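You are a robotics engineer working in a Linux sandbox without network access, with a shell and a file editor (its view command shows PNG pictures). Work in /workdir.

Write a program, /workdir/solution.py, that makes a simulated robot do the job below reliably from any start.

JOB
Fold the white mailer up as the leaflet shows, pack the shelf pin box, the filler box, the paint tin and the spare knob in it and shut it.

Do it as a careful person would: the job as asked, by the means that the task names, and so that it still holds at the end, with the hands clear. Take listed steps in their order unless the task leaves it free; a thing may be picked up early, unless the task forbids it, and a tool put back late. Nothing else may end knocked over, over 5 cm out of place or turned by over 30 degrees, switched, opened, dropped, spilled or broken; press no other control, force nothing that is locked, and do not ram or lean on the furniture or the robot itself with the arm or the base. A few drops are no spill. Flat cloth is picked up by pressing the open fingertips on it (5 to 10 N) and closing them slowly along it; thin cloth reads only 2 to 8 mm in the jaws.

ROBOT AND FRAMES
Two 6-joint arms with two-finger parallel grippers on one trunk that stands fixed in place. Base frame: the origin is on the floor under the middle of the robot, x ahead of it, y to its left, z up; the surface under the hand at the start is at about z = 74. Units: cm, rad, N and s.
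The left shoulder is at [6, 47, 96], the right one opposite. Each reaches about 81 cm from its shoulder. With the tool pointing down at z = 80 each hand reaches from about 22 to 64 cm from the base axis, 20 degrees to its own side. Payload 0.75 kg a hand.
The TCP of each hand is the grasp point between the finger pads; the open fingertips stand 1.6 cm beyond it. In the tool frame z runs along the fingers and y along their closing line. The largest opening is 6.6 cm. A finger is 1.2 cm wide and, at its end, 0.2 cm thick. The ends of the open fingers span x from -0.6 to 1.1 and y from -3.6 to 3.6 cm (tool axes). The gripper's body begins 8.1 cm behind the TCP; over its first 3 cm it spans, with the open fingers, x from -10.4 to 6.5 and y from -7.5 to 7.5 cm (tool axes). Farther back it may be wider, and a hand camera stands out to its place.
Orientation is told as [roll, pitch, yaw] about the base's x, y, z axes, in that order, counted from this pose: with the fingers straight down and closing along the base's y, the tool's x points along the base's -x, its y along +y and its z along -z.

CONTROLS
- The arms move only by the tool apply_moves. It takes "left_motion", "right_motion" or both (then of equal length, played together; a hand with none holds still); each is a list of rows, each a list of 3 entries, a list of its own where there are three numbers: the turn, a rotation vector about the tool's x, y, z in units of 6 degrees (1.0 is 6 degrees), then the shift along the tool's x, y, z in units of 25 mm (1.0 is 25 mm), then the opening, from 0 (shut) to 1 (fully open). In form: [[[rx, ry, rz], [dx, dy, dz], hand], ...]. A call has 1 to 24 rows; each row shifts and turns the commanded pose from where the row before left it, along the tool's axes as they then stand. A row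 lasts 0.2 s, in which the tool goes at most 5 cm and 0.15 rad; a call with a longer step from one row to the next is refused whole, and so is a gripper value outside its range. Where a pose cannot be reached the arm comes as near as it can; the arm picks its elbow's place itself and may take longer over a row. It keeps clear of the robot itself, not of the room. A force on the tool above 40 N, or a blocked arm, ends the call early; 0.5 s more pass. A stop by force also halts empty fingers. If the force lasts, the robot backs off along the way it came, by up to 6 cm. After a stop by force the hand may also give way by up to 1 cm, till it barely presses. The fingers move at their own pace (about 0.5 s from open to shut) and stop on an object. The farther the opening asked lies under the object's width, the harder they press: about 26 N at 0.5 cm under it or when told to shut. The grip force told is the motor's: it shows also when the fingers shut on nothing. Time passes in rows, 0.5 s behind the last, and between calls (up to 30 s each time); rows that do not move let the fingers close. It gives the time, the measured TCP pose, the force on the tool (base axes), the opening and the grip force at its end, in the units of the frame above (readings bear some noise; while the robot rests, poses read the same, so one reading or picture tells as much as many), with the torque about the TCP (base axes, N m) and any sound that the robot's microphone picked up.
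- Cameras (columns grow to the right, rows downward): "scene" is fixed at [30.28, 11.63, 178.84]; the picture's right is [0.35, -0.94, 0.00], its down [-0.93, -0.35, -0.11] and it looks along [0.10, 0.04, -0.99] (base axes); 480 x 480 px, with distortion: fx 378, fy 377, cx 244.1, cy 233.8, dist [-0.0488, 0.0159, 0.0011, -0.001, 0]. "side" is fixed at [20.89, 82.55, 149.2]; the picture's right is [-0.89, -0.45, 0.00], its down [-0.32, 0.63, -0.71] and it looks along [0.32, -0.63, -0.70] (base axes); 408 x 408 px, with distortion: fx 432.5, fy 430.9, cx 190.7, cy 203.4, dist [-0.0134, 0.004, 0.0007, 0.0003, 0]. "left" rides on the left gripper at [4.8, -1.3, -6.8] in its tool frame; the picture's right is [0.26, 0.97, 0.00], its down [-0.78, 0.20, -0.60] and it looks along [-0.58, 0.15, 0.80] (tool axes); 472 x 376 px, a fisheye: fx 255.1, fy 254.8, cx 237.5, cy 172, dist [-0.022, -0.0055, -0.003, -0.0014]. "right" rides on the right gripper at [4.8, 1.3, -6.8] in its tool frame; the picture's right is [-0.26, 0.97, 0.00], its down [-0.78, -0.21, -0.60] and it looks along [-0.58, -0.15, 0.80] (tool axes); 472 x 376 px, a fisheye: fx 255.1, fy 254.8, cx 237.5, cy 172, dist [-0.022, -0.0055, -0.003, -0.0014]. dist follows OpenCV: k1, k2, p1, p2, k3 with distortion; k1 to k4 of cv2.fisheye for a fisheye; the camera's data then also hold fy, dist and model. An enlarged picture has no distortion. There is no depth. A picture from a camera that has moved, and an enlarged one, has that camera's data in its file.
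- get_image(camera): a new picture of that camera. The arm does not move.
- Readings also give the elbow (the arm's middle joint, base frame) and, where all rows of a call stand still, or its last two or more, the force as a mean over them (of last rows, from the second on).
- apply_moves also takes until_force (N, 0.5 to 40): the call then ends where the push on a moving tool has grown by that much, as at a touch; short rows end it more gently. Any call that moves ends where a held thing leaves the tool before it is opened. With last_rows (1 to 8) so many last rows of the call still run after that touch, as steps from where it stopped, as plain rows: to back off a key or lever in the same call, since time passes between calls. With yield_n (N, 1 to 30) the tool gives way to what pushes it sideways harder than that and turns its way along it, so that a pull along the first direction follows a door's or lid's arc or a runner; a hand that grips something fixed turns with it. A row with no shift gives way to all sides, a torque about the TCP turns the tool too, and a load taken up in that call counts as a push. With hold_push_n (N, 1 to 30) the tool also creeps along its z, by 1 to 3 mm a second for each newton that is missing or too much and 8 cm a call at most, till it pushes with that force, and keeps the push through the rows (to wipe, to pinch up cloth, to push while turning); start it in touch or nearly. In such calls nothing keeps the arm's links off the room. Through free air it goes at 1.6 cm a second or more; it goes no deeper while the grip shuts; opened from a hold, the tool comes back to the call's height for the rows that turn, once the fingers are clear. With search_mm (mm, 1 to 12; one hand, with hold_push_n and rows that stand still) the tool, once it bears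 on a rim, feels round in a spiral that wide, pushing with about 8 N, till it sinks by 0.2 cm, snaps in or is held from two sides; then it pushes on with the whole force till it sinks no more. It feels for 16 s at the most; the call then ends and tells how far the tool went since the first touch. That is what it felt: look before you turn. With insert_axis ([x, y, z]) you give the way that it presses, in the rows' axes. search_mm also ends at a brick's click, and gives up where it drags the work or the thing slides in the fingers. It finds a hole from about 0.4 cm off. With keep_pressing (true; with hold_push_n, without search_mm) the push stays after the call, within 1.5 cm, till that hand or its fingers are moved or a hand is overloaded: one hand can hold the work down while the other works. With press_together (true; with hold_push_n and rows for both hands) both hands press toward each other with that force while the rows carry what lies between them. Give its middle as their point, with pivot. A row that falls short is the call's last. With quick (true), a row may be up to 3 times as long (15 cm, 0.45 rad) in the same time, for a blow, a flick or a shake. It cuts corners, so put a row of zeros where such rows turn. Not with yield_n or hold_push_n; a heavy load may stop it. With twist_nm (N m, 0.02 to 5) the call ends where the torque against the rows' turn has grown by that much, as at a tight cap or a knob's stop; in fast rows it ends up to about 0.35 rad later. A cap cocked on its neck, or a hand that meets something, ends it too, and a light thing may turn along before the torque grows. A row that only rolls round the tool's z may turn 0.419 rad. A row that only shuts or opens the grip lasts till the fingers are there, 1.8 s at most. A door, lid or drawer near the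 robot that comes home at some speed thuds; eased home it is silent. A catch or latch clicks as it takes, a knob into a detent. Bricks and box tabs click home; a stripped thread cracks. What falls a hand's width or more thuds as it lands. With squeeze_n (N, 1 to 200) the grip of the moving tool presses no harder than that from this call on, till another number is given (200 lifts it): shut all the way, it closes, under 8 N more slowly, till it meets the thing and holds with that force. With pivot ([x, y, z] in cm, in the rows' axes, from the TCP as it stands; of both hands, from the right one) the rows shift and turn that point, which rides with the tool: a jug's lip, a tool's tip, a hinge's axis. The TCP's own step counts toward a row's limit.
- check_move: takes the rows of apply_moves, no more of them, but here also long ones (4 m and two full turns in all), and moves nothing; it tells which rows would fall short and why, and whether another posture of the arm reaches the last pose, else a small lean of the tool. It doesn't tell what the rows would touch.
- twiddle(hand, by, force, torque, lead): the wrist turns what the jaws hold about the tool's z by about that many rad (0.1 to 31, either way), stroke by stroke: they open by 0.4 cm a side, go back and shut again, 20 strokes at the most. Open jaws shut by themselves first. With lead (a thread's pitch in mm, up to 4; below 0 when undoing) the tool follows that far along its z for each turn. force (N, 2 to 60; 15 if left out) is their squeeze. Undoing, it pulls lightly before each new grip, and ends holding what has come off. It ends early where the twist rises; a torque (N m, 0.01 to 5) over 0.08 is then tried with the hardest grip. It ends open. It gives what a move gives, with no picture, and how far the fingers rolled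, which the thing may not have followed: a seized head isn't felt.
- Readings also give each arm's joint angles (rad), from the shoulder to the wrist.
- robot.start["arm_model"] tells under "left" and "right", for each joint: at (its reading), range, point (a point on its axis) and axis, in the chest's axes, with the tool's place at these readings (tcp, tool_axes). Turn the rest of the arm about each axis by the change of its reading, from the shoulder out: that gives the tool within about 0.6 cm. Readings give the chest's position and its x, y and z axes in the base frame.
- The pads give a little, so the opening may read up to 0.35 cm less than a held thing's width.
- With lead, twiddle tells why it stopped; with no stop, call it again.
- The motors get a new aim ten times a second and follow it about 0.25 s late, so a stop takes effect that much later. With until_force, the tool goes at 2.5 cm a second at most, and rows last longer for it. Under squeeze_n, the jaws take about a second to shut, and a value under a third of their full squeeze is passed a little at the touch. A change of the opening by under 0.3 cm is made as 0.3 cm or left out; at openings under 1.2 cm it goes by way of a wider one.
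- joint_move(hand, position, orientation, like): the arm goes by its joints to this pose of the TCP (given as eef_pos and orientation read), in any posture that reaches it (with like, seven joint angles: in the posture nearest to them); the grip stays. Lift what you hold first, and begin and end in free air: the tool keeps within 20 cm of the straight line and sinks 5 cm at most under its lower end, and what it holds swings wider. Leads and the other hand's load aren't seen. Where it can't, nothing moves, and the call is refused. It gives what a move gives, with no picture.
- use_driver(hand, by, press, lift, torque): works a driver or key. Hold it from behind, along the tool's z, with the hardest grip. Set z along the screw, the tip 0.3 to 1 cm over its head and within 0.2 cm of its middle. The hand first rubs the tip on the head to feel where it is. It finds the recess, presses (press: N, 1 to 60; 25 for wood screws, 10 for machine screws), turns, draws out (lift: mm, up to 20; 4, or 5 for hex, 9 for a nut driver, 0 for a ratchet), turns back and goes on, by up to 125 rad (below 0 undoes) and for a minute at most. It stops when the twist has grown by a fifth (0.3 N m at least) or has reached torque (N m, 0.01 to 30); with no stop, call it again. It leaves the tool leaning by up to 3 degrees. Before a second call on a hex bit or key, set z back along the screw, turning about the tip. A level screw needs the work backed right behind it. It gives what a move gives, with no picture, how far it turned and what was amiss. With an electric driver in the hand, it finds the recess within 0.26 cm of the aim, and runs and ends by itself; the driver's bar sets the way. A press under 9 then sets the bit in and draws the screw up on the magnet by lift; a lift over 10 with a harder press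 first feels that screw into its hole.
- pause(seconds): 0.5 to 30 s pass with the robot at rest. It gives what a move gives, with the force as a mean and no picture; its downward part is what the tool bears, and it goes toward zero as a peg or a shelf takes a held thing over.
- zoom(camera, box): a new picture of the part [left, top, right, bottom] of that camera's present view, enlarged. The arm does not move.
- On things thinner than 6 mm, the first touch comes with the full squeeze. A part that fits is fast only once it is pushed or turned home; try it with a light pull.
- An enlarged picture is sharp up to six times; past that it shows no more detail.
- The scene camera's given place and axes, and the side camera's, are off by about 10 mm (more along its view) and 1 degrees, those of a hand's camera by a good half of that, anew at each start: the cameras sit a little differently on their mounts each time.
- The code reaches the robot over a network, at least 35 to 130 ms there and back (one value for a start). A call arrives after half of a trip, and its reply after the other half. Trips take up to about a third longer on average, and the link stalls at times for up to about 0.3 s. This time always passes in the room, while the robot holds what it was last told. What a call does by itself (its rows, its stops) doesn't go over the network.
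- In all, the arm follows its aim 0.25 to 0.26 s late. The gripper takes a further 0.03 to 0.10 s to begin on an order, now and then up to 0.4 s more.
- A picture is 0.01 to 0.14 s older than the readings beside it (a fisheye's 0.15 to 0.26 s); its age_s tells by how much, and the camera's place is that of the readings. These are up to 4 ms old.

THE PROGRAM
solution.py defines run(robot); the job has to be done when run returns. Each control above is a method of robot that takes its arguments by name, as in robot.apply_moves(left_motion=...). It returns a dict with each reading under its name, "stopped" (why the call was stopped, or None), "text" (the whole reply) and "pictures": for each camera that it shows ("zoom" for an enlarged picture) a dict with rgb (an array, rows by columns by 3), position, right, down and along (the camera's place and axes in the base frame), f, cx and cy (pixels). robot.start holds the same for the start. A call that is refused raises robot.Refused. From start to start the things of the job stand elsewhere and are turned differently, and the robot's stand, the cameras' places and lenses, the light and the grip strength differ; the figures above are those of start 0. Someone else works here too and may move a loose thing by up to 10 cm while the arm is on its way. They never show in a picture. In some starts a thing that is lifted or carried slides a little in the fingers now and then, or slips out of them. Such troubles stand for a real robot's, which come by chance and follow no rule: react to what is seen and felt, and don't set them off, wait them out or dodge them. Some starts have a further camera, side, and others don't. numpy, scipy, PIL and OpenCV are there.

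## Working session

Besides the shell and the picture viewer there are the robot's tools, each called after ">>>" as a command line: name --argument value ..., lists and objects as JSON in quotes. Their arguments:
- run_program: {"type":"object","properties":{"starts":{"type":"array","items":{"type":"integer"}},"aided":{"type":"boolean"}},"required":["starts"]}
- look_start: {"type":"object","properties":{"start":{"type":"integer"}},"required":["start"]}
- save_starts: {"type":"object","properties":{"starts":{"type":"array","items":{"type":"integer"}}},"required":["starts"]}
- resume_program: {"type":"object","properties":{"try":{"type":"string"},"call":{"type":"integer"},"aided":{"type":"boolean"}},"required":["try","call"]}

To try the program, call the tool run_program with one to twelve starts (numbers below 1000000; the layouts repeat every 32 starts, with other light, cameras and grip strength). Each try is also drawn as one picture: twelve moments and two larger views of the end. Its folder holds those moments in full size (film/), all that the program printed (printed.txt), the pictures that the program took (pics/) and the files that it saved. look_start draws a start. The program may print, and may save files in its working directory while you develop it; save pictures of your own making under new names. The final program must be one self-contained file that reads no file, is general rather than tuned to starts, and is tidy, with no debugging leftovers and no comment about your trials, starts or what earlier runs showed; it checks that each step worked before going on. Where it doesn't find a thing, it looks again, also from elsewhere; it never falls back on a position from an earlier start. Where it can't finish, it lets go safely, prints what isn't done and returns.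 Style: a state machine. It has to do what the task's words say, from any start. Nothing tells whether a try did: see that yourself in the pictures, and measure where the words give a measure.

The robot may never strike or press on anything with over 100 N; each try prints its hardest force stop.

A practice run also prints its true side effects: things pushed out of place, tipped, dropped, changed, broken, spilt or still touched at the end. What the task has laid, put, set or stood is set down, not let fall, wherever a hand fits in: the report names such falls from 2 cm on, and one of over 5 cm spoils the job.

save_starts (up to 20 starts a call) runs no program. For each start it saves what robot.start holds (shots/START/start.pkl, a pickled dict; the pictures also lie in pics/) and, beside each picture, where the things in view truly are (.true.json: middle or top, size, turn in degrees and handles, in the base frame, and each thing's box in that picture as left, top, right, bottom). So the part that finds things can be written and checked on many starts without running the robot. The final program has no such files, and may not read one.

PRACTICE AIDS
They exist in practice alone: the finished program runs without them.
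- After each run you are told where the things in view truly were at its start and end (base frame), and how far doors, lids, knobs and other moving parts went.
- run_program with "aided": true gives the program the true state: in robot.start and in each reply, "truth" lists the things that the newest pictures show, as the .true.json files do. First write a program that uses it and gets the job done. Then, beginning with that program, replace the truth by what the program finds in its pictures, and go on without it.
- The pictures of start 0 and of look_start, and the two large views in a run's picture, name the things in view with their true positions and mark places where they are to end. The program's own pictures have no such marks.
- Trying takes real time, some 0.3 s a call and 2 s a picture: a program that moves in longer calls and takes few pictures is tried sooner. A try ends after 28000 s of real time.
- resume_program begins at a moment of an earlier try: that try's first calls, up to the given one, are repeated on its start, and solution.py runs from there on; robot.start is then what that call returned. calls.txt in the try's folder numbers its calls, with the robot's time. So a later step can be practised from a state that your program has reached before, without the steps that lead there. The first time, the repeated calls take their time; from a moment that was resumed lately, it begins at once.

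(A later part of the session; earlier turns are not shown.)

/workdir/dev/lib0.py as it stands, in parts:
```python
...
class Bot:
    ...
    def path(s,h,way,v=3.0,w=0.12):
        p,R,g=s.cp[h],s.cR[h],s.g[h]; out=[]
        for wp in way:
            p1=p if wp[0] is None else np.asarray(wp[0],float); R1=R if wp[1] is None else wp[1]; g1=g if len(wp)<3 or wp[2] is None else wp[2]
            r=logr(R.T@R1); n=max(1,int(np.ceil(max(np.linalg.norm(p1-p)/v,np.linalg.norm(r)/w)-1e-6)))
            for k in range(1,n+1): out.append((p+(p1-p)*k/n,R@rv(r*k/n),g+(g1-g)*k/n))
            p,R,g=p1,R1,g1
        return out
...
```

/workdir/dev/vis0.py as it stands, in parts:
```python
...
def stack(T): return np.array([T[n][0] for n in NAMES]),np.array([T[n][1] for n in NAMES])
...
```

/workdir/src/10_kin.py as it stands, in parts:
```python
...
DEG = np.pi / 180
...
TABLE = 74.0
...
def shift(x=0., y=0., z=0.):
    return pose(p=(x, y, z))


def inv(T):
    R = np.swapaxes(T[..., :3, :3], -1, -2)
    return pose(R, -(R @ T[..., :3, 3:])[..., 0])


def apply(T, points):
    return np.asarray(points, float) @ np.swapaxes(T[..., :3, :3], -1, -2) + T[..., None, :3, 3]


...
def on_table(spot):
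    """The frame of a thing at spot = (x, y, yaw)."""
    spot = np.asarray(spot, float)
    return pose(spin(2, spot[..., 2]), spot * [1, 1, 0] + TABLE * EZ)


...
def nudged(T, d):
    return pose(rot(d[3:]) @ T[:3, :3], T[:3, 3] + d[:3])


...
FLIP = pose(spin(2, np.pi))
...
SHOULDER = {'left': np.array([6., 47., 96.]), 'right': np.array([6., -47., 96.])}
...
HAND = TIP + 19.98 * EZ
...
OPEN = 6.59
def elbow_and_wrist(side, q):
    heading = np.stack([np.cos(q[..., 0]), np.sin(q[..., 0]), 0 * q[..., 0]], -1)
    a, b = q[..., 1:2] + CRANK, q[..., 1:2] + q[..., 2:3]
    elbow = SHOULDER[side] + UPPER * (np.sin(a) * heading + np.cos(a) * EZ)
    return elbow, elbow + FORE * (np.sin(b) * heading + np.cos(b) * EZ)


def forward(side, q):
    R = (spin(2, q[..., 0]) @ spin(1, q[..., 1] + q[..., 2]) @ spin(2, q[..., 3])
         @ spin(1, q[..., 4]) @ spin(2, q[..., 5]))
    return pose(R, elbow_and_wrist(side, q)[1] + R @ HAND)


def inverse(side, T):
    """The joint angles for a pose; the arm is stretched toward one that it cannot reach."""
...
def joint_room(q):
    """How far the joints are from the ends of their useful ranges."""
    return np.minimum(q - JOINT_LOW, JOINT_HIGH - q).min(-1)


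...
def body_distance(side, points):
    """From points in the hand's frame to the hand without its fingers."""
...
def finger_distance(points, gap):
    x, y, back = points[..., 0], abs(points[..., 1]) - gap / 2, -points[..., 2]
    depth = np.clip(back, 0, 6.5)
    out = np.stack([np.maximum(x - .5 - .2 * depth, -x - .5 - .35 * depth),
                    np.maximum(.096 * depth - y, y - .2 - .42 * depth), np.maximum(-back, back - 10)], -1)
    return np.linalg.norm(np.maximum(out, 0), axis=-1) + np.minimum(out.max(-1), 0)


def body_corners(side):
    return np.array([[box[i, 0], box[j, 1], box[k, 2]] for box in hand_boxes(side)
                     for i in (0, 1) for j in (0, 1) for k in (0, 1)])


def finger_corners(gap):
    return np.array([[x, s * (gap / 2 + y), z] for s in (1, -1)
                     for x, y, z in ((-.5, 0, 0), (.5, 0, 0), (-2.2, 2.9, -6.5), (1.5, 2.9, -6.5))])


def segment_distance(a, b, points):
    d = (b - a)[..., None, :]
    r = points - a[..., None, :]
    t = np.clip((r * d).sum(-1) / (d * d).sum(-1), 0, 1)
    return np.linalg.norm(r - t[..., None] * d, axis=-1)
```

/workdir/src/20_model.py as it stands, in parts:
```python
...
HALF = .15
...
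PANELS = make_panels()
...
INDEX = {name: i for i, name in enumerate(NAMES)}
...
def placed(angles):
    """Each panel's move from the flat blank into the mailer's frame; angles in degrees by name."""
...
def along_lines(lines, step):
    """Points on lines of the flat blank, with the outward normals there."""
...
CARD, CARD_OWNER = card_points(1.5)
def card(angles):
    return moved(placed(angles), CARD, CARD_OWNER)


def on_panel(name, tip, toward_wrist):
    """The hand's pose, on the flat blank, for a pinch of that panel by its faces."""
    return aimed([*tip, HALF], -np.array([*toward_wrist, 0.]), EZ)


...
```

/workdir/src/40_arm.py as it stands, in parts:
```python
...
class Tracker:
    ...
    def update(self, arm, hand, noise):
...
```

>>> run_program --starts '[29]'

```text
start 29: the program ran to its end; ended at 18 s after 113 calls; force stops 0; side effects: none; picture: runs/033_start29/film.png
truly, at the start (base frame, cm): white mailer middle [46.4, 25.6, 74.1], turned -66.0 degrees; shelf pin box middle [46.0, -19.1, 75.4], turned 152.0 degrees; white mailer inside top [46.8, 25.8, 74.3], turned -66.0 degrees; filler box middle [39.9, -14.3, 75.3], turned -125.0 degrees; paint tin middle [51.1, -10.9, 75.5], turned 148.0 degrees; spare knob middle [44.9, -6.6, 75.5], turned 148.0 degrees; white mailer front wall middle [38.9, 22.2, 74.1], turned to 0.0 degrees (shut 90.0, open 0.0); white mailer right front ear middle [43.4, 12.3, 74.1], turned to -0.0 degrees (shut 90.0, open 0.0); white mailer right outer wall middle [51.3, 14.9, 74.1], turned to -0.0 degrees (shut 90.0, open 0.0); white mailer left front ear middle [34.5, 32.1, 74.1], turned to -0.0 degrees (shut 90.0, open 0.0); white mailer right wall top middle [52.6, 11.9,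 74.1], turned to 0.0 degrees (shut 90.0, open 0.0); white mailer left outer wall middle [41.6, 36.3, 74.1], turned to -0.0 degrees (shut 90.0, open 0.0); white mailer back wall middle [54.0, 29.0, 74.1], turned to -0.0 degrees (shut 90.0, open 0.0); white mailer right inner wall middle [53.9, 9.0, 74.1], turned to 0.0 degrees (shut 90.0, open 0.0); white mailer right back ear middle [58.3, 19.1, 74.1], turned to 0.0 degrees (shut 90.0, open 0.0); shallow blue tray middle [45.4, -13.0, 74.7], turned 148.0 degrees
truly, at the end (base frame, cm): white mailer middle [46.4, 25.6, 74.1], turned -66.0 degrees; shelf pin box middle [46.0, -19.1, 75.4], turned 152.0 degrees; white mailer inside top [46.8, 25.8, 74.3], turned -66.0 degrees; filler box middle [39.9, -14.3, 75.3], turned -125.0 degrees; paint tin middle [51.1, -10.9, 75.5], turned 148.0 degrees; spare knob middle [44.9, -6.6, 75.5], turned 148.0 degrees; white mailer left back ear middle [49.4, 38.9, 74.1], turned to 0.0 degrees (shut 90.0, open 0.0); white mailer left wall top middle [40.2, 39.2, 74.1], turned to 0.0 degrees (shut 90.0, open 0.0); white mailer left outer wall middle [41.6, 36.3, 74.1], turned to -0.0 degrees (shut 90.0, open 0.0); white mailer left inner wall middle [38.9, 42.1, 74.1], turned to 0.0 degrees (shut 90.0, open 0.0); white mailer left lid wing middle [57.4, 41.3, 74.1], turned to 0.0 degrees (shut 90.0, open 0.0); white mailer left front ear middle [34.5, 32.1, 74.1], turned to -0.0 degrees (shut 90.0, open 0.0); white mailer back wall middle [54.0, 29.0, 74.1], turned to -0.0 degrees (shut 90.0, open 0.0); white mailer lid middle [61.4, 32.4, 74.1], turned to -0.0 degrees (shut 90.0, open 0.0); white mailer front wall middle [38.9, 22.2, 74.1], turned to 0.0 degrees (shut 90.0,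 open 0.0); white mailer tuck flap middle [68.5, 35.6, 74.1], turned to -0.0 degrees (shut 90.0, open 0.0)
truly, parts that move: white mailer front wall turns from 90 (shut) to 0 (open) degrees: 0 at the start, 0 to 0 on the way, 0 at the end; white mailer right front ear turns from 90 (shut) to 0 (open) degrees: -0 at the start, -0 to -0 on the way, -0 at the end; white mailer right outer wall turns from 90 (shut) to 0 (open) degrees: -0 at the start, -0 to -0 on the way, -0 at the end; white mailer left front ear turns from 90 (shut) to 0 (open) degrees: -0 at the start, -0 to -0 on the way, -0 at the end; white mailer right wall top turns from 90 (shut) to 0 (open) degrees: 0 at the start, 0 to 0 on the way, 0 at the end; white mailer left outer wall turns from 90 (shut) to 0 (open) degrees: -0 at the start, -0 to -0 on the way, -0 at the end; white mailer back wall turns from 90 (shut) to 0 (open) degrees: -0 at the start, -0 to -0 on the way, -0 at the end; white mailer right inner wall turns from 90 (shut) to 0 (open) degrees: 0 at the start, 0 to 0 on the way, 0 at the end
{'stopped': None, 'text': "left hand would fall short: row 17 (row 17: the arm would meet the robot's body; short by 1.4 cm and 0.0 rad; no clear posture reaches the last pose from here; it does with the tool turned by [-0.14, 0.227, 0.0] rad about the base axes)", 'left hand would fall short': "row 17 (row 17: the arm would meet the robot's body; short by 1.4 cm and 0.0 rad; no clear posture reaches the last pose from here; it does with the tool turned by [-0.14, 0.227, 0.0] rad about the base axes)"}
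{'stopped': None, 'text': 'every row is in reach', 'every row is in reach': ''}
{'stopped': None, 'text': "left hand would fall short: row 16, 17, 18, 19, 20, 21, 22 (row 16: the arm would meet the robot's body; short by 1.8 cm and 0.0 rad; no clear posture reaches the last pose from here)", 'left hand would fall short': "row 16, 17, 18, 19, 20, 21, 22 (row 16: the arm would meet the robot's body; short by 1.8 cm and 0.0 rad; no clear posture reaches the last pose from here)"}
```

```bash
cd /workdir && cat src/10_kin.py src/20_model.py src/30_vision.py src/40_arm.py > tmp/core.py && python - <<'E'
import sys; sys.path.insert(0,'tmp')
from core import *
import pickle,re
np.set_printoptions(precision=1,suppress=True,linewidth=200)
out=pickle.load(open('runs/033_start29/probe.pkl','rb')); data=[]
for way,t in out:
    m=re.search(r'\(row (\d+): ([^;]*); short by ([\d.]+) cm',t)
    if not m: data.append((way[-1],0,'ok')); continue
    T=way[int(m[1])-1].copy(); T[0,3]+=float(m[3])
    if int(m[1])<4: print('early',t[:140]); continue
    data.append((T,1,m[2]))
print({d[2] for d in data}, sum(d[1] for d in data),len(data))
pickle.dump(data,open('tmp/plat.pkl','wb'))
for T,hit,_ in sorted([d for d in data if d[1]],key=lambda d:(round(d[0][2,3]),d[0][1,3])):
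    c=apply(T,body_corners('left')).reshape(5,8,3); w=apply(T,[-HAND])[0]
    lows=[b[b[:,0].argmin()] for b in c]
    print(T[:3,3],'z',T[:3,2],'wrist',w[[0,2]],'rail',lows[0][[0,2]],'d405',lows[1][[0,2]],'cube',lows[3][[0,2]])
E
```

```text
{'ok', "the arm would meet the robot's body"} 81 110
[22.8 11.4 74.5] z [-0.2  0.3 -0.9] wrist [27.6 94.9] rail [17.2 85.6] d405 [20.9 88.4] cube [25.4 81.4]
[23.4 12.3 74.5] z [ 0.  0. -1.] wrist [23.6 96.1] rail [17.4 86.6] d405 [26.6 89.1] cube [18.5 85.6]
[29.2 16.8 74.5] z [ 0.4  0.7 -0.6] wrist [20.9 86.7] rail [17.4 79.7] d405 [22.6 77.8] cube [21.4 84.3]
[35.3 17.3 74.5] z [ 0.6  0.5 -0.6] wrist [21.2 86.8] rail [24.4 74.9] d405 [17.5 77.4] cube [30.6 82. ]
[26.7 23.4 74.5] z [ 0.4  0.5 -0.8] wrist [18.5 91.2] rail [16.7 84.8] d405 [24.2 89.7] cube [17.7 79.4]
[23.1 24.  74.5] z [ 0.  0. -1.] wrist [23.4 96.1] rail [18.1 86.6] d405 [27.2 89.1] cube [16.4 85.6]
[18.2 27.5 74.5] z [-0.6  0.2 -0.8] wrist [31.9 90.8] rail [21.1 83.1] d405 [28.7 79.2] cube [18.2 85. ]
[22.7 27.9 74.5] z [ 0.  0. -1.] wrist [22.4 96.1] rail [17.5 86.6] d405 [11.9 89.1] cube [24.8 85.6]
[19.8 31.3 74.5] z [-0.4 -0.5 -0.8] wrist [27.9 90.9] rail [19.2 79.7] d405 [28.  79.1] cube [17.5 84. ]
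[18.7 32.  74.5] z [-0.5 -0.3 -0.8] wrist [30.8 90.9] rail [21.1 86.4] d405 [28.9 81.8] cube [17.7 84.7]
[24.6 35.4 74.5] z [ 0.  0. -1.] wrist [24.4 96.1] rail [17.2 86.6] d405 [15.6 89.1] cube [24.9 85.6]
[30.  38.4 74.5] z [ 0.6  0.  -0.8] wrist [16.3 91.2] rail [17.  79.4] d405 [22.2 87. ] cube [18.3 79.2]
[23.1 41.7 74.5] z [-0.   0.3 -0.9] wrist [24.2 94.7] rail [19.8 81.4] d405 [28.5 83.3] cube [16.8 82.4]
[25.4 49.2 74.5] z [ 0.2  0.8 -0.6] wrist [21.9 86.8] rail [17.5 76.8] d405 [26.1 79. ] cube [17.  81.5]
[25.5 52.2 74.5] z [ 0.2 -0.8 -0.6] wrist [22. 87.] rail [18.2 85.5] d405 [26.8 87.2] cube [17.  79.5]
[23.4 57.7 74.5] z [ 0.  0. -1.] wrist [23.7 96.1] rail [20.  86.6] d405 [28.5 89.1] cube [16.8 85.6]
[22.2 58.8 74.5] z [-0.3  0.2 -0.9] wrist [28.4 94.9] rail [17.4 86.1] d405 [21.1 87.9] cube [25.3 81.6]
[19.8 62.5 74.5] z [ 0.  0. -1.] wrist [20.  96.1] rail [12.5 86.6] d405 [20.9 89.1] cube [16.6 85.6]
[20.4 62.8 74.5] z [-0.3 -0.2 -0.9] wrist [26.7 94.8] rail [15.8 86.2] d405 [16.4 85.6] cube [24.5 82.4]
[28.2 68.6 74.5] z [ 0.6 -0.1 -0.8] wrist [14.5 91.1] rail [14.6 79.2] d405 [16.6 85.1] cube [19.3 81.1]
[18.6 72.5 74.5] z [-0.1  0.8 -0.6] wrist [21.7 87. ] rail [14.6 85. ] d405 [23.8 84.5] cube [14.5 77.1]
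[22.8 17.2 77. ] z [-0.1  0.6 -0.8] wrist [24.4 93.5] rail [21.2 89.3] d405 [29.1 86.8] cube [17.1 83.4]
[19.6 20.1 77. ] z [-0.7 -0.4 -0.6] wrist [35.  89.3] rail [22.4 88.8] d405 [29.8 84.3] cube [20.8 84.7]
[34.5 21.2 77. ] z [ 0.8 -0.3 -0.6] wrist [18.  89.3] rail [20.6 77.5] d405 [17.4 82. ] cube [26.4 81.7]
[18.1 23.5 77. ] z [-0.5 -0.6 -0.6] wrist [29.  89.5] rail [19.9 78.6] d405 [14.4 86.3] cube [24.9 78.6]
[21.8 24.1 77. ] z [-0.3 -0.1 -0.9] wrist [28.7 97.2] rail [17.6 88.5] d405 [24.3 86.7] cube [23.2 86.1]
[24.4 24.8 77. ] z [ 0.  0. -1.] wrist [24.3 98.6] rail [16.4 89.1] d405 [17.6 91.6] cube [23.5 88.1]
[22.  25.1 77. ] z [ 0.  0. -1.] wrist [21.7 98.6] rail [17.5 89.1] d405 [11.1 91.6] cube [24.5 88.1]
[34.6 25.2 77. ] z [ 0.6  0.  -0.8] wrist [20.6 93.4] rail [21.8 81.8] d405 [17.5 81.9] cube [29.5 87.1]
[22.7 26.9 77. ] z [ 0.  0. -1.] wrist [23.  98.6] rail [17.7 89.1] d405 [26.8 91.6] cube [16.  88.1]
[18.2 31.7 77. ] z [-0.5  0.4 -0.8] wrist [29.2 93.4] rail [20.6 82.3] d405 [28.3 81.5] cube [16.7 85.6]
[26.6 32.7 77. ] z [-0.1  0.6 -0.8] wrist [28.2 93.5] rail [22.3 88.7] d405 [16.8 85.1] cube [29.5 85.5]
[20.5 33.  77. ] z [-0.2  0.2 -0.9] wrist [25.3 97.3] rail [18.  88.8] d405 [12.5 89.4] cube [24.7 85.3]
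[21.9 34.1 77. ] z [-0.3  0.1 -0.9] wrist [28.7 97.2] rail [17.6 88.5] d405 [24.6 86.6] cube [20.7 86.9]
[25.3 39.  77. ] z [ 0.  0. -1.] wrist [25.  98.6] rail [21.6 89.1] d405 [14.4 91.6] cube [28.2 88.1]
[22.6 43.  77. ] z [ 0.  0. -1.] wrist [22.9 98.6] rail [17.8 89.1] d405 [26.8 91.6] cube [17.  88.1]
[22.  43.1 77. ] z [-0.3 -0.1 -0.9] wrist [28.8 97.3] rail [17.5 88.6] d405 [19.9 87.8] cube [25.7 84.9]
[18.1 46.3 77. ] z [-0.5 -0.6 -0.6] wrist [28.7 89.5] rail [20.  78.3] d405 [14.2 85.9] cube [24.9 78.7]
[22.9 46.9 77. ] z [ 0.  0. -1.] wrist [23.2 98.6] rail [21.1 89.1] d405 [28.7 91.6] cube [16.7 88.1]
[22.6 51.5 77. ] z [ 0.  0. -1.] wrist [22.9 98.6] rail [18.9 89.1] d405 [27.6 91.6] cube [16.6 88.1]
[31.7 53.4 77. ] z [ 0.6  0.6 -0.6] wrist [19.1 89.5] rail [18.6 78.9] d405 [16.2 86.6] cube [27.  82.5]
[19.4 53.6 77. ] z [-0.3  0.1 -0.9] wrist [26.9 97.2] rail [19.3 86.8] d405 [27.8 85.3] cube [15.9 87. ]
[17.9 60.1 77. ] z [ 0.  0. -1.] wrist [18.1 98.6] rail [11.  89.1] d405 [19.9 91.6] cube [14.  88.1]
[23.3 60.4 77. ] z [ 0.  0. -1.] wrist [23.5 98.6] rail [17.4 89.1] d405 [26.5 91.6] cube [16.8 88.1]
[25.  65.6 77. ] z [-0.2  0.6 -0.8] wrist [28.4 93.5] rail [20.8 88.6] d405 [16.5 84.9] cube [28.1 85.6]
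[20.8 65.7 77. ] z [ 0.  0. -1.] wrist [21.  98.6] rail [14.1 89.1] d405 [23.1 91.6] cube [14.7 88.1]
[21.1  9.6 80. ] z [ 0.  0. -1.] wrist [ 20.8 101.6] rail [16.  92.1] d405 [10.3 94.6] cube [24.1 91.1]
[23.5 15.9 80. ] z [ 0.3  0.6 -0.8] wrist [17.7 96.7] rail [13.8 90.2] d405 [21.8 95.2] cube [16.3 84.8]
[20.7 16.2 80. ] z [ 0.  0. -1.] wrist [ 21.  101.6] rail [16.4 92.1] d405 [25.3 94.6] cube [14.9 91.1]
[22.9 18.8 80. ] z [ 0.  0. -1.] wrist [ 22.9 101.6] rail [15.3 92.1] d405 [20.3 94.6] cube [23.  91.1]
[23.8 23.3 80. ] z [ 0.3  0.1 -0.9] wrist [ 17.1 100.4] rail [14.1 90. ] d405 [22.  95.4] cube [15.8 88.4]
[26.7 28.1 80. ] z [ 0.4  0.7 -0.6] wrist [17.8 92.3] rail [17.2 81. ] d405 [24.3 86. ] cube [15.9 84.9]
[33.5 30.4 80. ] z [ 0.8  0.3 -0.6] wrist [17.  92.1] rail [19.3 82.7] d405 [17.3 79.5] cube [24.9 88.1]
[22.8 31.7 80. ] z [ 0.  0. -1.] wrist [ 22.9 101.6] rail [15.3 92.1] d405 [23.4 94.6] cube [17.7 91.1]
[19.5 33.6 80. ] z [-0.5 -0.6 -0.6] wrist [31.2 92.2] rail [21.1 82.3] d405 [29.3 81.6] cube [19.  88.5]
[21.7 34.6 80. ] z [ 0.  0. -1.] wrist [ 21.4 101.6] rail [15.6 92.1] d405 [11.3 94.6] cube [23.2 91.1]
[30.  37.2 80. ] z [ 0.2 -0.6 -0.8] wrist [26.3 96.4] rail [22.4 92.1] d405 [17.2 88.2] cube [31.1 89.7]
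[21.1 38.5 80. ] z [ 0.   0.3 -0.9] wrist [ 21.1 100.3] rail [17.4 89. ] d405 [26.  92.6] cube [14.3 90. ]
[28.  39.9 80. ] z [ 0.2  0.2 -0.9] wrist [ 22.5 100.2] rail [21.  88.7] d405 [13.9 91.2] cube [28.4 91. ]
[20.9 40.8 80. ] z [-0.5 -0.3 -0.8] wrist [32.6 96.6] rail [19.8 90.9] d405 [25.5 91.6] cube [22.7 85.6]
[23.6 42.9 80. ] z [ 0.  0. -1.] wrist [ 23.7 101.6] rail [15.9 92.1] d405 [22.4 94.6] cube [22.6 91.1]
[31.9 45.2 80. ] z [ 0.6 -0.5 -0.6] wrist [18.4 92.1] rail [18.1 83.9] d405 [17.5 79.5] cube [26.1 89. ]
[23.9 47.1 80. ] z [ 0.  0. -1.] wrist [ 24.  101.6] rail [16.2 92.1] d405 [23.1 94.6] cube [22.4 91.1]
[18.7 60.2 80. ] z [-0.8  0.2 -0.6] wrist [36.2 92.1] rail [24.9 85.8] d405 [30.7 81.3] cube [21.6 89.4]
[14.7 61.4 80. ] z [-0.6  0.2 -0.8] wrist [28.2 96.6] rail [14.7 92.1] d405 [20.7 90.2] cube [18.9 86. ]
[22.3 61.4 80. ] z [ 0.  0. -1.] wrist [ 22.5 101.6] rail [15.7 92.1] d405 [24.7 94.6] cube [16.2 91.1]
[21.6  9.6 86. ] z [ 0.7  0.5 -0.6] wrist [ 7.1 98.4] rail [ 8.2 87.1] d405 [ 5.  93.4] cube [15.9 92.1]
[19.7 27.2 86. ] z [ 0.2  0.8 -0.6] wrist [15.4 98.4] rail [14.4 86.6] d405 [ 6.4 91.7] cube [20.8 92.6]
[24.8 41.1 86. ] z [ 0.3 -0.2 -0.9] wrist [ 18.3 106.2] rail [14.4 96. ] d405 [11.7 96. ] cube [23.8 97.5]
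[18.6 42.  86. ] z [-0.2  0.6 -0.8] wrist [ 22.3 102.4] rail [13.8 91.5] d405 [23.  90.5] cube [13.7 94.7]
[19.1 46.5 86. ] z [-0.6  0.5 -0.6] wrist [32.9 98.5] rail [19.4 95.8] d405 [25.9 96.5] cube [22.9 87.9]
[19.3 47.9 86. ] z [-0.2  0.2 -0.9] wrist [ 24.2 106.3] rail [15.8 97.8] d405 [11.7 97.9] cube [22.9 94.5]
[27.9 48.8 86. ] z [ 0.5  0.6 -0.6] wrist [16.8 98.3] rail [15.5 88.3] d405 [21.5 90.4] cube [17.3 93.1]
[20.1 50.  86. ] z [ 0.1  0.3 -0.9] wrist [ 19.1 106.3] rail [15. 95.] d405 [23.8 98.5] cube [12.7 96. ]
[20.6 50.2 86. ] z [-0.2 -0.6 -0.8] wrist [ 25.2 102.3] rail [15.2 95.2] d405 [21.4 90.9] cube [21.7 96.4]
[17.9 53.3 86. ] z [-0.2  0.3 -0.9] wrist [ 22.4 106.2] rail [17.9 93.3] d405 [25.7 94.5] cube [13.4 94.4]
[19.1 53.4 86. ] z [ 0.  0. -1.] wrist [ 19.  107.6] rail [11.2 98.1] d405 [ 11.9 100.6] cube [18.4 97.1]
[17.4 55.  86. ] z [-0.3 -0.8 -0.6] wrist [24.6 98.5] rail [13.9 95.4] d405 [22.5 96.7] cube [14.7 89.2]
[14.4 55.9 86. ] z [-0.2  0.3 -0.9] wrist [ 18.4 106.3] rail [ 9.6 97.4] d405 [18.6 97.6] cube [11.7 93.3]
[13.7 56.2 86. ] z [-0.3  0.2 -0.9] wrist [ 19.  106.3] rail [ 8.5 97.4] d405 [ 9.3 96.1] cube [15.2 95. ]
[23.7 71.8 86. ] z [ 0.2  0.8 -0.6] wrist [18.3 98.1] rail [13.1 90.6] d405 [16.3 85.6] cube [19. 95.]
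```

```bash
cd /workdir
cat > src/50_plan.py <<'E'


# ---------------------------------------------------------------- planning

STAND_FRONT = 17.5    # nothing on the table may come nearer to the robot's stand
HAND_FRONT = 19.5     # nor may a hand
ARM_RADIUS = 3.5


class Stroke:
    """A hand's way in the mailer's frame: poses, jaw gaps, the mailer's folds at each, and what the fingers may touch."""

    def __init__(self, poses, gaps, shapes, touch=(), **details):
        self.poses = np.array(poses)
        self.gaps = np.broadcast_to(gaps, len(poses))
        self.shapes = shapes if isinstance(shapes, list) else [shapes] * len(poses)
        self.touch = touch
        self.keys = np.unique(np.linspace(0, len(poses) - 1, 14).round().astype(int))
        self.__dict__.update(details)

    def clearance(self, side):
        """How far the hand keeps from the table and from the card that it is not meant to touch."""
        untouched = ~np.isin(CARD_OWNER, [INDEX[name] for name in self.touch])
        least = apply(self.poses, body_corners(side))[..., 2].min()
        for k in self.keys:
            points = apply(inv(self.poses[k]), card(self.shapes[k]))
            least = min(least, body_distance(side, points).min() - HALF,
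                        finger_distance(points[untouched], self.gaps[k]).min() - HALF + .5)
        return least


def stand_room(side, T):
    """How far hands at these poses keep from the robot's own stand."""
    corners = apply(T, np.vstack([body_corners(side), finger_corners(OPEN)]))
    return np.maximum(corners[..., 0] - HAND_FRONT, corners[..., 2] - 104).min(-1)


def reach_margin(side, poses):
    """How well an arm can follow poses (..., k, 4, 4) without a jump; positive if it can."""
    q = inverse(side, poses)
    margin = np.minimum(joint_room(q), stand_room(side, poses) / 20).min(-1)
    return np.where(abs(np.diff(q, axis=-2)).max((-1, -2), initial=0) < 1.2, margin, -1)


def arm_distance(side, q, points):
    elbow, wrist = elbow_and_wrist(side, q)
    return np.minimum(segment_distance(elbow, wrist, points).min(-1),
                      segment_distance(0 * elbow + SHOULDER[side], elbow, points).min(-1)) - ARM_RADIUS


def free_distance(side, q, gap, points):
    """How far the whole arm, at each of the joint angles q, keeps from the points and the table."""
    T = forward(side, q)
    local = apply(inv(T), points)
    lowest = apply(T, np.vstack([body_corners(side), finger_corners(gap)]))[..., 2].min(-1) - TABLE
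    return np.min([body_distance(side, local).min(-1), finger_distance(local, gap).min(-1),
                   arm_distance(side, q, points), lowest, stand_room(side, T) + 2.5], 0)


def route(side, start, goal, gap, points, want=2.):
    """Joint angles that lead from start to goal clear of the points; None if no way is found."""
    ends = free_distance(side, np.array([start, goal]), gap, points)
    tips = forward(side, np.array([start, goal]))

    def clear(way):
        for a, b in zip(way, way[1:]):
            q = np.linspace(a, b, int(abs(b - a) @ [25, 25, 20, 10, 10, 6]) + 2)
            near = np.linalg.norm(forward(side, q)[:, None, :3, 3] - tips[:, :3, 3], axis=-1)
            need = np.minimum(want, (ends - .15 + .15 * near).min(1))
            for part in (slice(2, None, 4), slice(None)):
                if len(q[part]) and (free_distance(side, q[part], gap, points) < need[part]).any():
                    return False
        return True

    if clear([start, goal]):
        return [goal]
    rng = np.random.default_rng(0)
    ways = []
    for size in np.repeat([4, 8, 13, 20, 28], 60):
        vias = [nudged(T @ shift(z=-rng.uniform(0, size / 2)),
                       np.r_[rng.normal(0, size / 4, 2), rng.uniform(0, size), rng.normal(0, size / 100, 3)]) for T in tips]
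        vias = inverse(side, np.array(vias))
        ways += [np.array([start, *v, goal]) for v in (vias, vias[:1], vias[1:]) if joint_room(v).min() > -.05]
    ways.sort(key=lambda way: np.linalg.norm(np.diff(way, axis=0) * [4, 4, 3, 1, 1.5, .7], axis=1).sum())
    return next((list(way[1:]) for way in ways if clear(way)), None)


class Room:
    """A map of the table: how far each place is from other things and from the table's edge, and those things as points."""
    LOW, STEP, SHAPE = np.array([8., -60.]), .5, (190, 320)

    def __init__(self, table, taken, points):
        self.inside = (cv2.distanceTransform(table.astype(np.uint8), cv2.DIST_L2, 3)
                       - cv2.distanceTransform((~table).astype(np.uint8), cv2.DIST_L2, 3)) * self.STEP
        self.free = cv2.distanceTransform((~taken).astype(np.uint8), cv2.DIST_L2, 3) * self.STEP
        self.points = points

    @classmethod
    def grid(cls):
        cells = np.stack(np.meshgrid(*map(np.arange, cls.SHAPE), indexing='ij'), -1)
        return np.insert(cls.LOW + cells * cls.STEP, 2, TABLE, -1)

    def at(self, layer, points):
        cell = np.clip(((points[..., :2] - self.LOW) / self.STEP).round().astype(int), 0, np.array(self.SHAPE) - 1)
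        return layer[cell[..., 0], cell[..., 1]]

    def margin(self, angles, frames):
        """How well the mailer, so folded, stands on the table and clear of other things in each of the frames."""
        points = card(angles)
        rim = cv2.convexHull(points[:, :2].astype(np.float32))[:, 0]
        loop = np.vstack([rim, rim[:1]]).astype(float)
        outline = np.vstack([np.insert(rim, 2, 0, 1), along_lines([loop], 5)[0]])
        outline = points[np.linalg.norm(outline[:, None, :2] - points[:, :2], axis=-1).argmin(1)]
        outline = apply(frames, outline)
        stands = apply(frames, np.vstack([np.insert(PANELS['floor'].outline, 2, 0, 1), points.mean(0) * 1.5]))
        return np.min([self.at(self.free, outline).min(-1) - 1.5, outline[..., 0].min(-1) - STAND_FRONT,
                       self.at(self.inside, stands).min(-1) - .5], 0)


SPOTS = np.stack(np.meshgrid(np.arange(26., 59, 2), np.arange(6., 63, 2), np.arange(-180, 180, 10) * DEG, indexing='ij'), -1)
SPOT_FRAMES = on_table(SPOTS)


def spot_cell(spot):
    cell = np.round((spot - SPOTS[0, 0, 0]) / [2, 2, 10 * DEG]).astype(int)
    return (*np.clip(cell[:2], 0, np.array(SPOTS.shape[:2]) - 1), cell[2] % SPOTS.shape[2])


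def spread_from(start, cost, q):
    """The least cost of dragging from the start cell to each cell, and each cell's step back."""
    steps = [(i, j, k) for i in (-1, 0, 1) for j in (-1, 0, 1) for k in (-1, 0, 1) if i or j or k]
    prices = []
    for step in steps:
        price = cost * np.linalg.norm(step) + np.where(abs(q - np.roll(q, step, (0, 1, 2))).max(-1) < 1, 0, np.inf)
        if step[0]:
            price[0 if step[0] > 0 else -1] = np.inf
        if step[1]:
            price[:, 0 if step[1] > 0 else -1] = np.inf
        prices.append(price)
    total, back = np.full(cost.shape, np.inf), np.zeros(cost.shape + (3,), int)
    total[start], changed = 0, True
    while changed:
        changed = False
        for step, price in zip(steps, prices):
            offer = np.roll(total, step, (0, 1, 2)) + price
            better = offer < total - 1e-6
            total[better], back[better] = offer[better], step
            changed |= better.any()
    return total, back
E
cat > dev/t4.py <<'E'
import sys; sys.path.insert(0,'/workdir/tmp')
from core import *
np.set_printoptions(precision=1,suppress=True,linewidth=200)
def clr(name,grip,path,base,gap=.3,touch=()):
    out=[]
    for a in path:
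        A={**base,**a}; T=placed(A)[INDEX[name]]@grip
        s=Stroke([T],gap,A,touch or (name,PANELS[name].parent)); out.append(s.clearance('left'))
    return np.array(out)
if __name__=='__main__':
  for s,n in((-1,'L'),(1,'R')):
    for lam in(45,55,65,75):
      for flip in(0,1):
        g=on_panel('',(s*11.2,8),(s*np.sin(lam*DEG),np.cos(lam*DEG)))@(FLIP if flip else np.eye(4))
        path=[{'back':w,'back ear '+n:e} for w,e in((0,40),(0,48),(0,55),(15,55),(30,50),(50,40),(70,35),(90,30),(100,25),(110,20),(120,20))]
        print('ear',n,lam,flip,clr('back ear '+n,g,path,{'front':88}))
  for s,n in((-1,'L'),(1,'R')):
    for lam in(40,50,60):
      for flip in(0,1):
        g=on_panel('',(s*7.3,8.4),(s*np.sin(lam*DEG),np.cos(lam*DEG)))@(FLIP if flip else np.eye(4))
        path=[{'back':w} for w in(50,60,70,90,110,115,120,125,130)]
        print('wall',n,lam,flip,clr('back',g,path,{'front':88},touch=('back','back ear '+n)))
E
cat src/[1-5]*.py > tmp/core.py; python dev/t4.py
```

```text
ear L 45 0 [-0.2  1.3  2.   2.   1.6  1.   0.8  0.7  0.6 -0.1 -1.6]
ear L 45 1 [-0.7  0.8  1.2  3.1  2.9  2.4  2.2  2.   1.9  1.5  0.3]
ear L 55 0 [ 0.6  2.3  3.4  3.4  3.3  2.7  2.5  0.2 -1.4 -2.6 -3.8]
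ear L 55 1 [ 0.2  1.9  3.3  3.4  3.3  3.1  3.1  2.2  0.9 -0.  -1.3]
ear L 65 0 [ 1.3  3.1  3.3  3.4  3.3  3.1  0.5 -2.3 -3.9 -4.9 -6. ]
ear L 65 1 [ 1.   2.8  3.3  3.4  3.3  3.1  3.   0.5 -0.7 -1.7 -2.8]
ear L 75 0 [ 1.9  3.1  3.3  3.3  3.2  1.9 -1.9 -4.8 -6.2 -7.  -7.9]
ear L 75 1 [ 1.7  3.1  3.3  3.3  3.2  3.   1.3 -1.1 -2.4 -3.3 -4.2]
ear R 45 0 [-0.7  0.8  1.2  3.1  2.9  2.4  2.2  2.   1.9  1.8  1.3]
ear R 45 1 [-0.2  1.3  2.7  3.4  3.3  2.7  2.4  2.1  1.2 -0.1 -1.6]
ear R 55 0 [ 0.2  1.9  3.3  3.4  3.3  3.1  3.1  2.2  1.4  0.7 -0.1]
ear R 55 1 [ 0.6  2.3  3.4  3.4  3.3  3.1  3.1  0.2 -1.4 -2.6 -3.8]
ear R 65 0 [ 1.   2.8  3.3  3.4  3.3  3.1  2.3  0.6 -0.3 -0.9 -1.6]
ear R 65 1 [ 1.3  3.1  3.3  3.4  3.3  3.1  0.5 -2.3 -3.9 -4.9 -6. ]
ear R 75 0 [ 1.7  3.1  3.3  3.3  3.2  2.8  0.7 -1.1 -2.  -2.4 -3. ]
ear R 75 1 [ 1.9  3.1  3.3  3.3  3.2  1.9 -1.9 -4.8 -6.2 -7.  -7.9]
wall L 40 0 [-0.2 -0.2 -0.2 -0.2 -0.2 -0.2 -0.2 -0.2 -0.2]
wall L 40 1 [-1. -1. -1. -1. -1. -1. -1. -1. -1.]
wall L 50 0 [-0.2 -0.2 -0.2 -0.2 -0.2 -0.2 -0.1 -0.1 -0.1]
wall L 50 1 [0.1 0.1 0.1 0.1 0.1 0.1 0.1 0.1 0.1]
wall L 60 0 [-1.9 -1.7 -1.4 -0.7 -1.4 -1.5 -1.7 -1.8 -1.9]
wall L 60 1 [ 0.2  0.6  0.6  0.6  0.6  0.5  0.3  0.2 -0.1]
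wall R 40 0 [-1. -1. -1. -1. -1. -1. -1. -1. -1.]
wall R 40 1 [-0.2 -0.2 -0.2 -0.2 -0.2 -0.2 -0.2 -0.2 -0.2]
wall R 50 0 [0.1 0.1 0.1 0.1 0.1 0.1 0.1 0.1 0.1]
wall R 50 1 [-0.2 -0.1 -0.1 -0.1 -0.1 -0.1 -0.1 -0.2 -0.2]
wall R 60 0 [-0.1  0.4  0.6  0.6  0.6  0.6  0.6  0.6  0.2]
wall R 60 1 [-1.9 -1.7 -1.4 -0.7 -1.4 -1.5 -1.7 -1.8 -1.9]
```

```bash
cd /workdir && cat > dev/t5.py <<'E'
from t4 import *
for wall,sy in(('back',1),('front',-1)):
  for s,n in((-1,'L'),(1,'R')):
    for tip in((11.0,8.5),(11.6,8.5)):
     for lam in(35,42,48):
      for flip in(0,1):
        g=on_panel('',(s*tip[0],sy*tip[1]),(s*np.sin(lam*DEG),sy*np.cos(lam*DEG)))@(FLIP if flip else np.eye(4))
        path=[{wall:w,wall+' ear '+n:e} for w,e in((0,50),(0,56),(15,50),(30,45),(60,30),(90,18),(110,10),(120,6),(125,4),(130,3))]
        c=clr(wall+' ear '+n,g,path,{'front':88} if sy>0 else {})
        if c[1:8].min()>-.3: print(wall,n,tip,lam,flip,c)
E
cd dev; python t5.py
```

```text
back L (11.0, 8.5) 42 1 [0.2 0.5 2.5 2.4 1.8 1.5 1.4 1.4 1.5 1.5]
back L (11.0, 8.5) 48 0 [1.9 2.3 1.9 1.5 0.8 0.5 0.3 0.2 0.2 0. ]
back L (11.0, 8.5) 48 1 [1.3 1.8 3.3 3.2 2.6 2.3 2.1 1.5 1.3 1. ]
back L (11.6, 8.5) 42 0 [ 1.4  1.8  1.4  1.1  0.3 -0.  -0.1 -0.1 -0.2 -0.2]
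back L (11.6, 8.5) 42 1 [0.6 1.  3.1 2.8 2.3 2.  1.9 1.9 1.9 1.8]
back L (11.6, 8.5) 48 0 [ 2.4  2.8  2.4  2.1  1.4  1.1  0.6  0.2  0.2 -0. ]
back L (11.6, 8.5) 48 1 [1.8 2.3 3.9 3.6 3.1 2.8 2.  1.5 1.4 1.1]
back R (11.0, 8.5) 35 1 [0.4 1.5 1.7 1.5 1.  0.6 0.3 0.2 0.1 0. ]
back R (11.0, 8.5) 42 0 [0.2 0.5 2.5 2.4 1.8 1.5 1.4 1.4 1.5 1.5]
back R (11.0, 8.5) 42 1 [1.3 2.4 2.6 2.4 1.7 1.  0.5 0.2 0.1 0.1]
back R (11.0, 8.5) 48 0 [1.3 1.8 3.3 3.2 2.6 2.3 2.2 2.2 2.2 1.3]
back R (11.0, 8.5) 48 1 [1.9 3.1 3.4 3.1 2.2 1.3 0.6 0.2 0.2 0. ]
back R (11.6, 8.5) 35 1 [0.9 2.  2.  1.9 1.3 0.9 0.5 0.2 0.1 0. ]
back R (11.6, 8.5) 42 0 [0.6 1.  3.1 2.8 2.3 2.  1.9 1.9 1.9 1.9]
back R (11.6, 8.5) 42 1 [1.7 2.9 3.1 2.8 1.9 1.2 0.6 0.3 0.1 0.1]
back R (11.6, 8.5) 48 0 [1.8 2.3 3.9 3.6 3.1 2.8 2.6 2.4 2.2 1.3]
back R (11.6, 8.5) 48 1 [ 2.4  3.6  3.8  3.5  2.5  1.6  0.6  0.2  0.2 -0. ]
front L (11.0, 8.5) 35 1 [0.4 1.5 3.5 3.6 3.4 3.2 2.8 2.6 2.4 2.2]
front L (11.0, 8.5) 42 0 [0.2 0.5 3.7 3.6 3.4 3.2 2.8 2.5 2.4 2. ]
front L (11.0, 8.5) 42 1 [1.3 2.4 3.7 3.6 3.4 3.2 2.2 1.6 1.5 1.2]
front L (11.0, 8.5) 48 0 [1.3 1.8 3.6 3.5 3.3 3.2 2.7 2.5 2.2 1.3]
front L (11.0, 8.5) 48 1 [1.9 3.1 3.6 3.5 3.3 2.6 0.6 0.2 0.2 0. ]
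front L (11.6, 8.5) 35 1 [0.9 2.  4.  3.9 3.5 3.2 2.7 2.4 2.3 2.2]
front L (11.6, 8.5) 42 0 [0.6 1.  4.  3.9 3.5 3.1 2.6 2.4 2.3 2. ]
front L (11.6, 8.5) 42 1 [1.7 2.9 4.  3.9 3.5 3.1 2.1 1.6 1.5 1.2]
front L (11.6, 8.5) 48 0 [1.8 2.3 3.9 3.8 3.4 3.1 2.6 2.4 2.2 1.3]
front L (11.6, 8.5) 48 1 [ 2.4  3.6  3.9  3.8  3.4  2.6  0.6  0.2  0.2 -0. ]
front R (11.0, 8.5) 35 0 [0.2 0.6 3.5 3.6 3.4 3.2 2.8 2.6 2.4 2.2]
front R (11.0, 8.5) 42 0 [1.2 1.6 3.7 3.6 3.4 3.2 2.2 1.6 1.5 1.2]
front R (11.0, 8.5) 42 1 [0.2 0.5 3.7 3.6 3.4 3.2 2.8 2.4 2.1 1.7]
front R (11.0, 8.5) 48 0 [1.9 2.5 3.6 3.5 3.3 2.6 0.6 0.2 0.2 0. ]
front R (11.0, 8.5) 48 1 [1.3 1.8 3.6 3.5 3.3 3.2 2.1 1.5 1.3 1. ]
front R (11.6, 8.5) 35 0 [0.7 1.1 4.  3.9 3.5 3.2 2.7 2.4 2.3 2.2]
front R (11.6, 8.5) 42 0 [1.6 2.1 4.  3.9 3.5 3.1 2.1 1.6 1.5 1.2]
front R (11.6, 8.5) 42 1 [0.6 1.  4.  3.9 3.5 3.1 2.6 2.4 2.1 1.8]
front R (11.6, 8.5) 48 0 [ 2.4  3.   3.9  3.8  3.4  2.6  0.6  0.2  0.2 -0. ]
front R (11.6, 8.5) 48 1 [1.8 2.3 3.9 3.8 3.4 3.1 2.  1.5 1.4 1.1]
```

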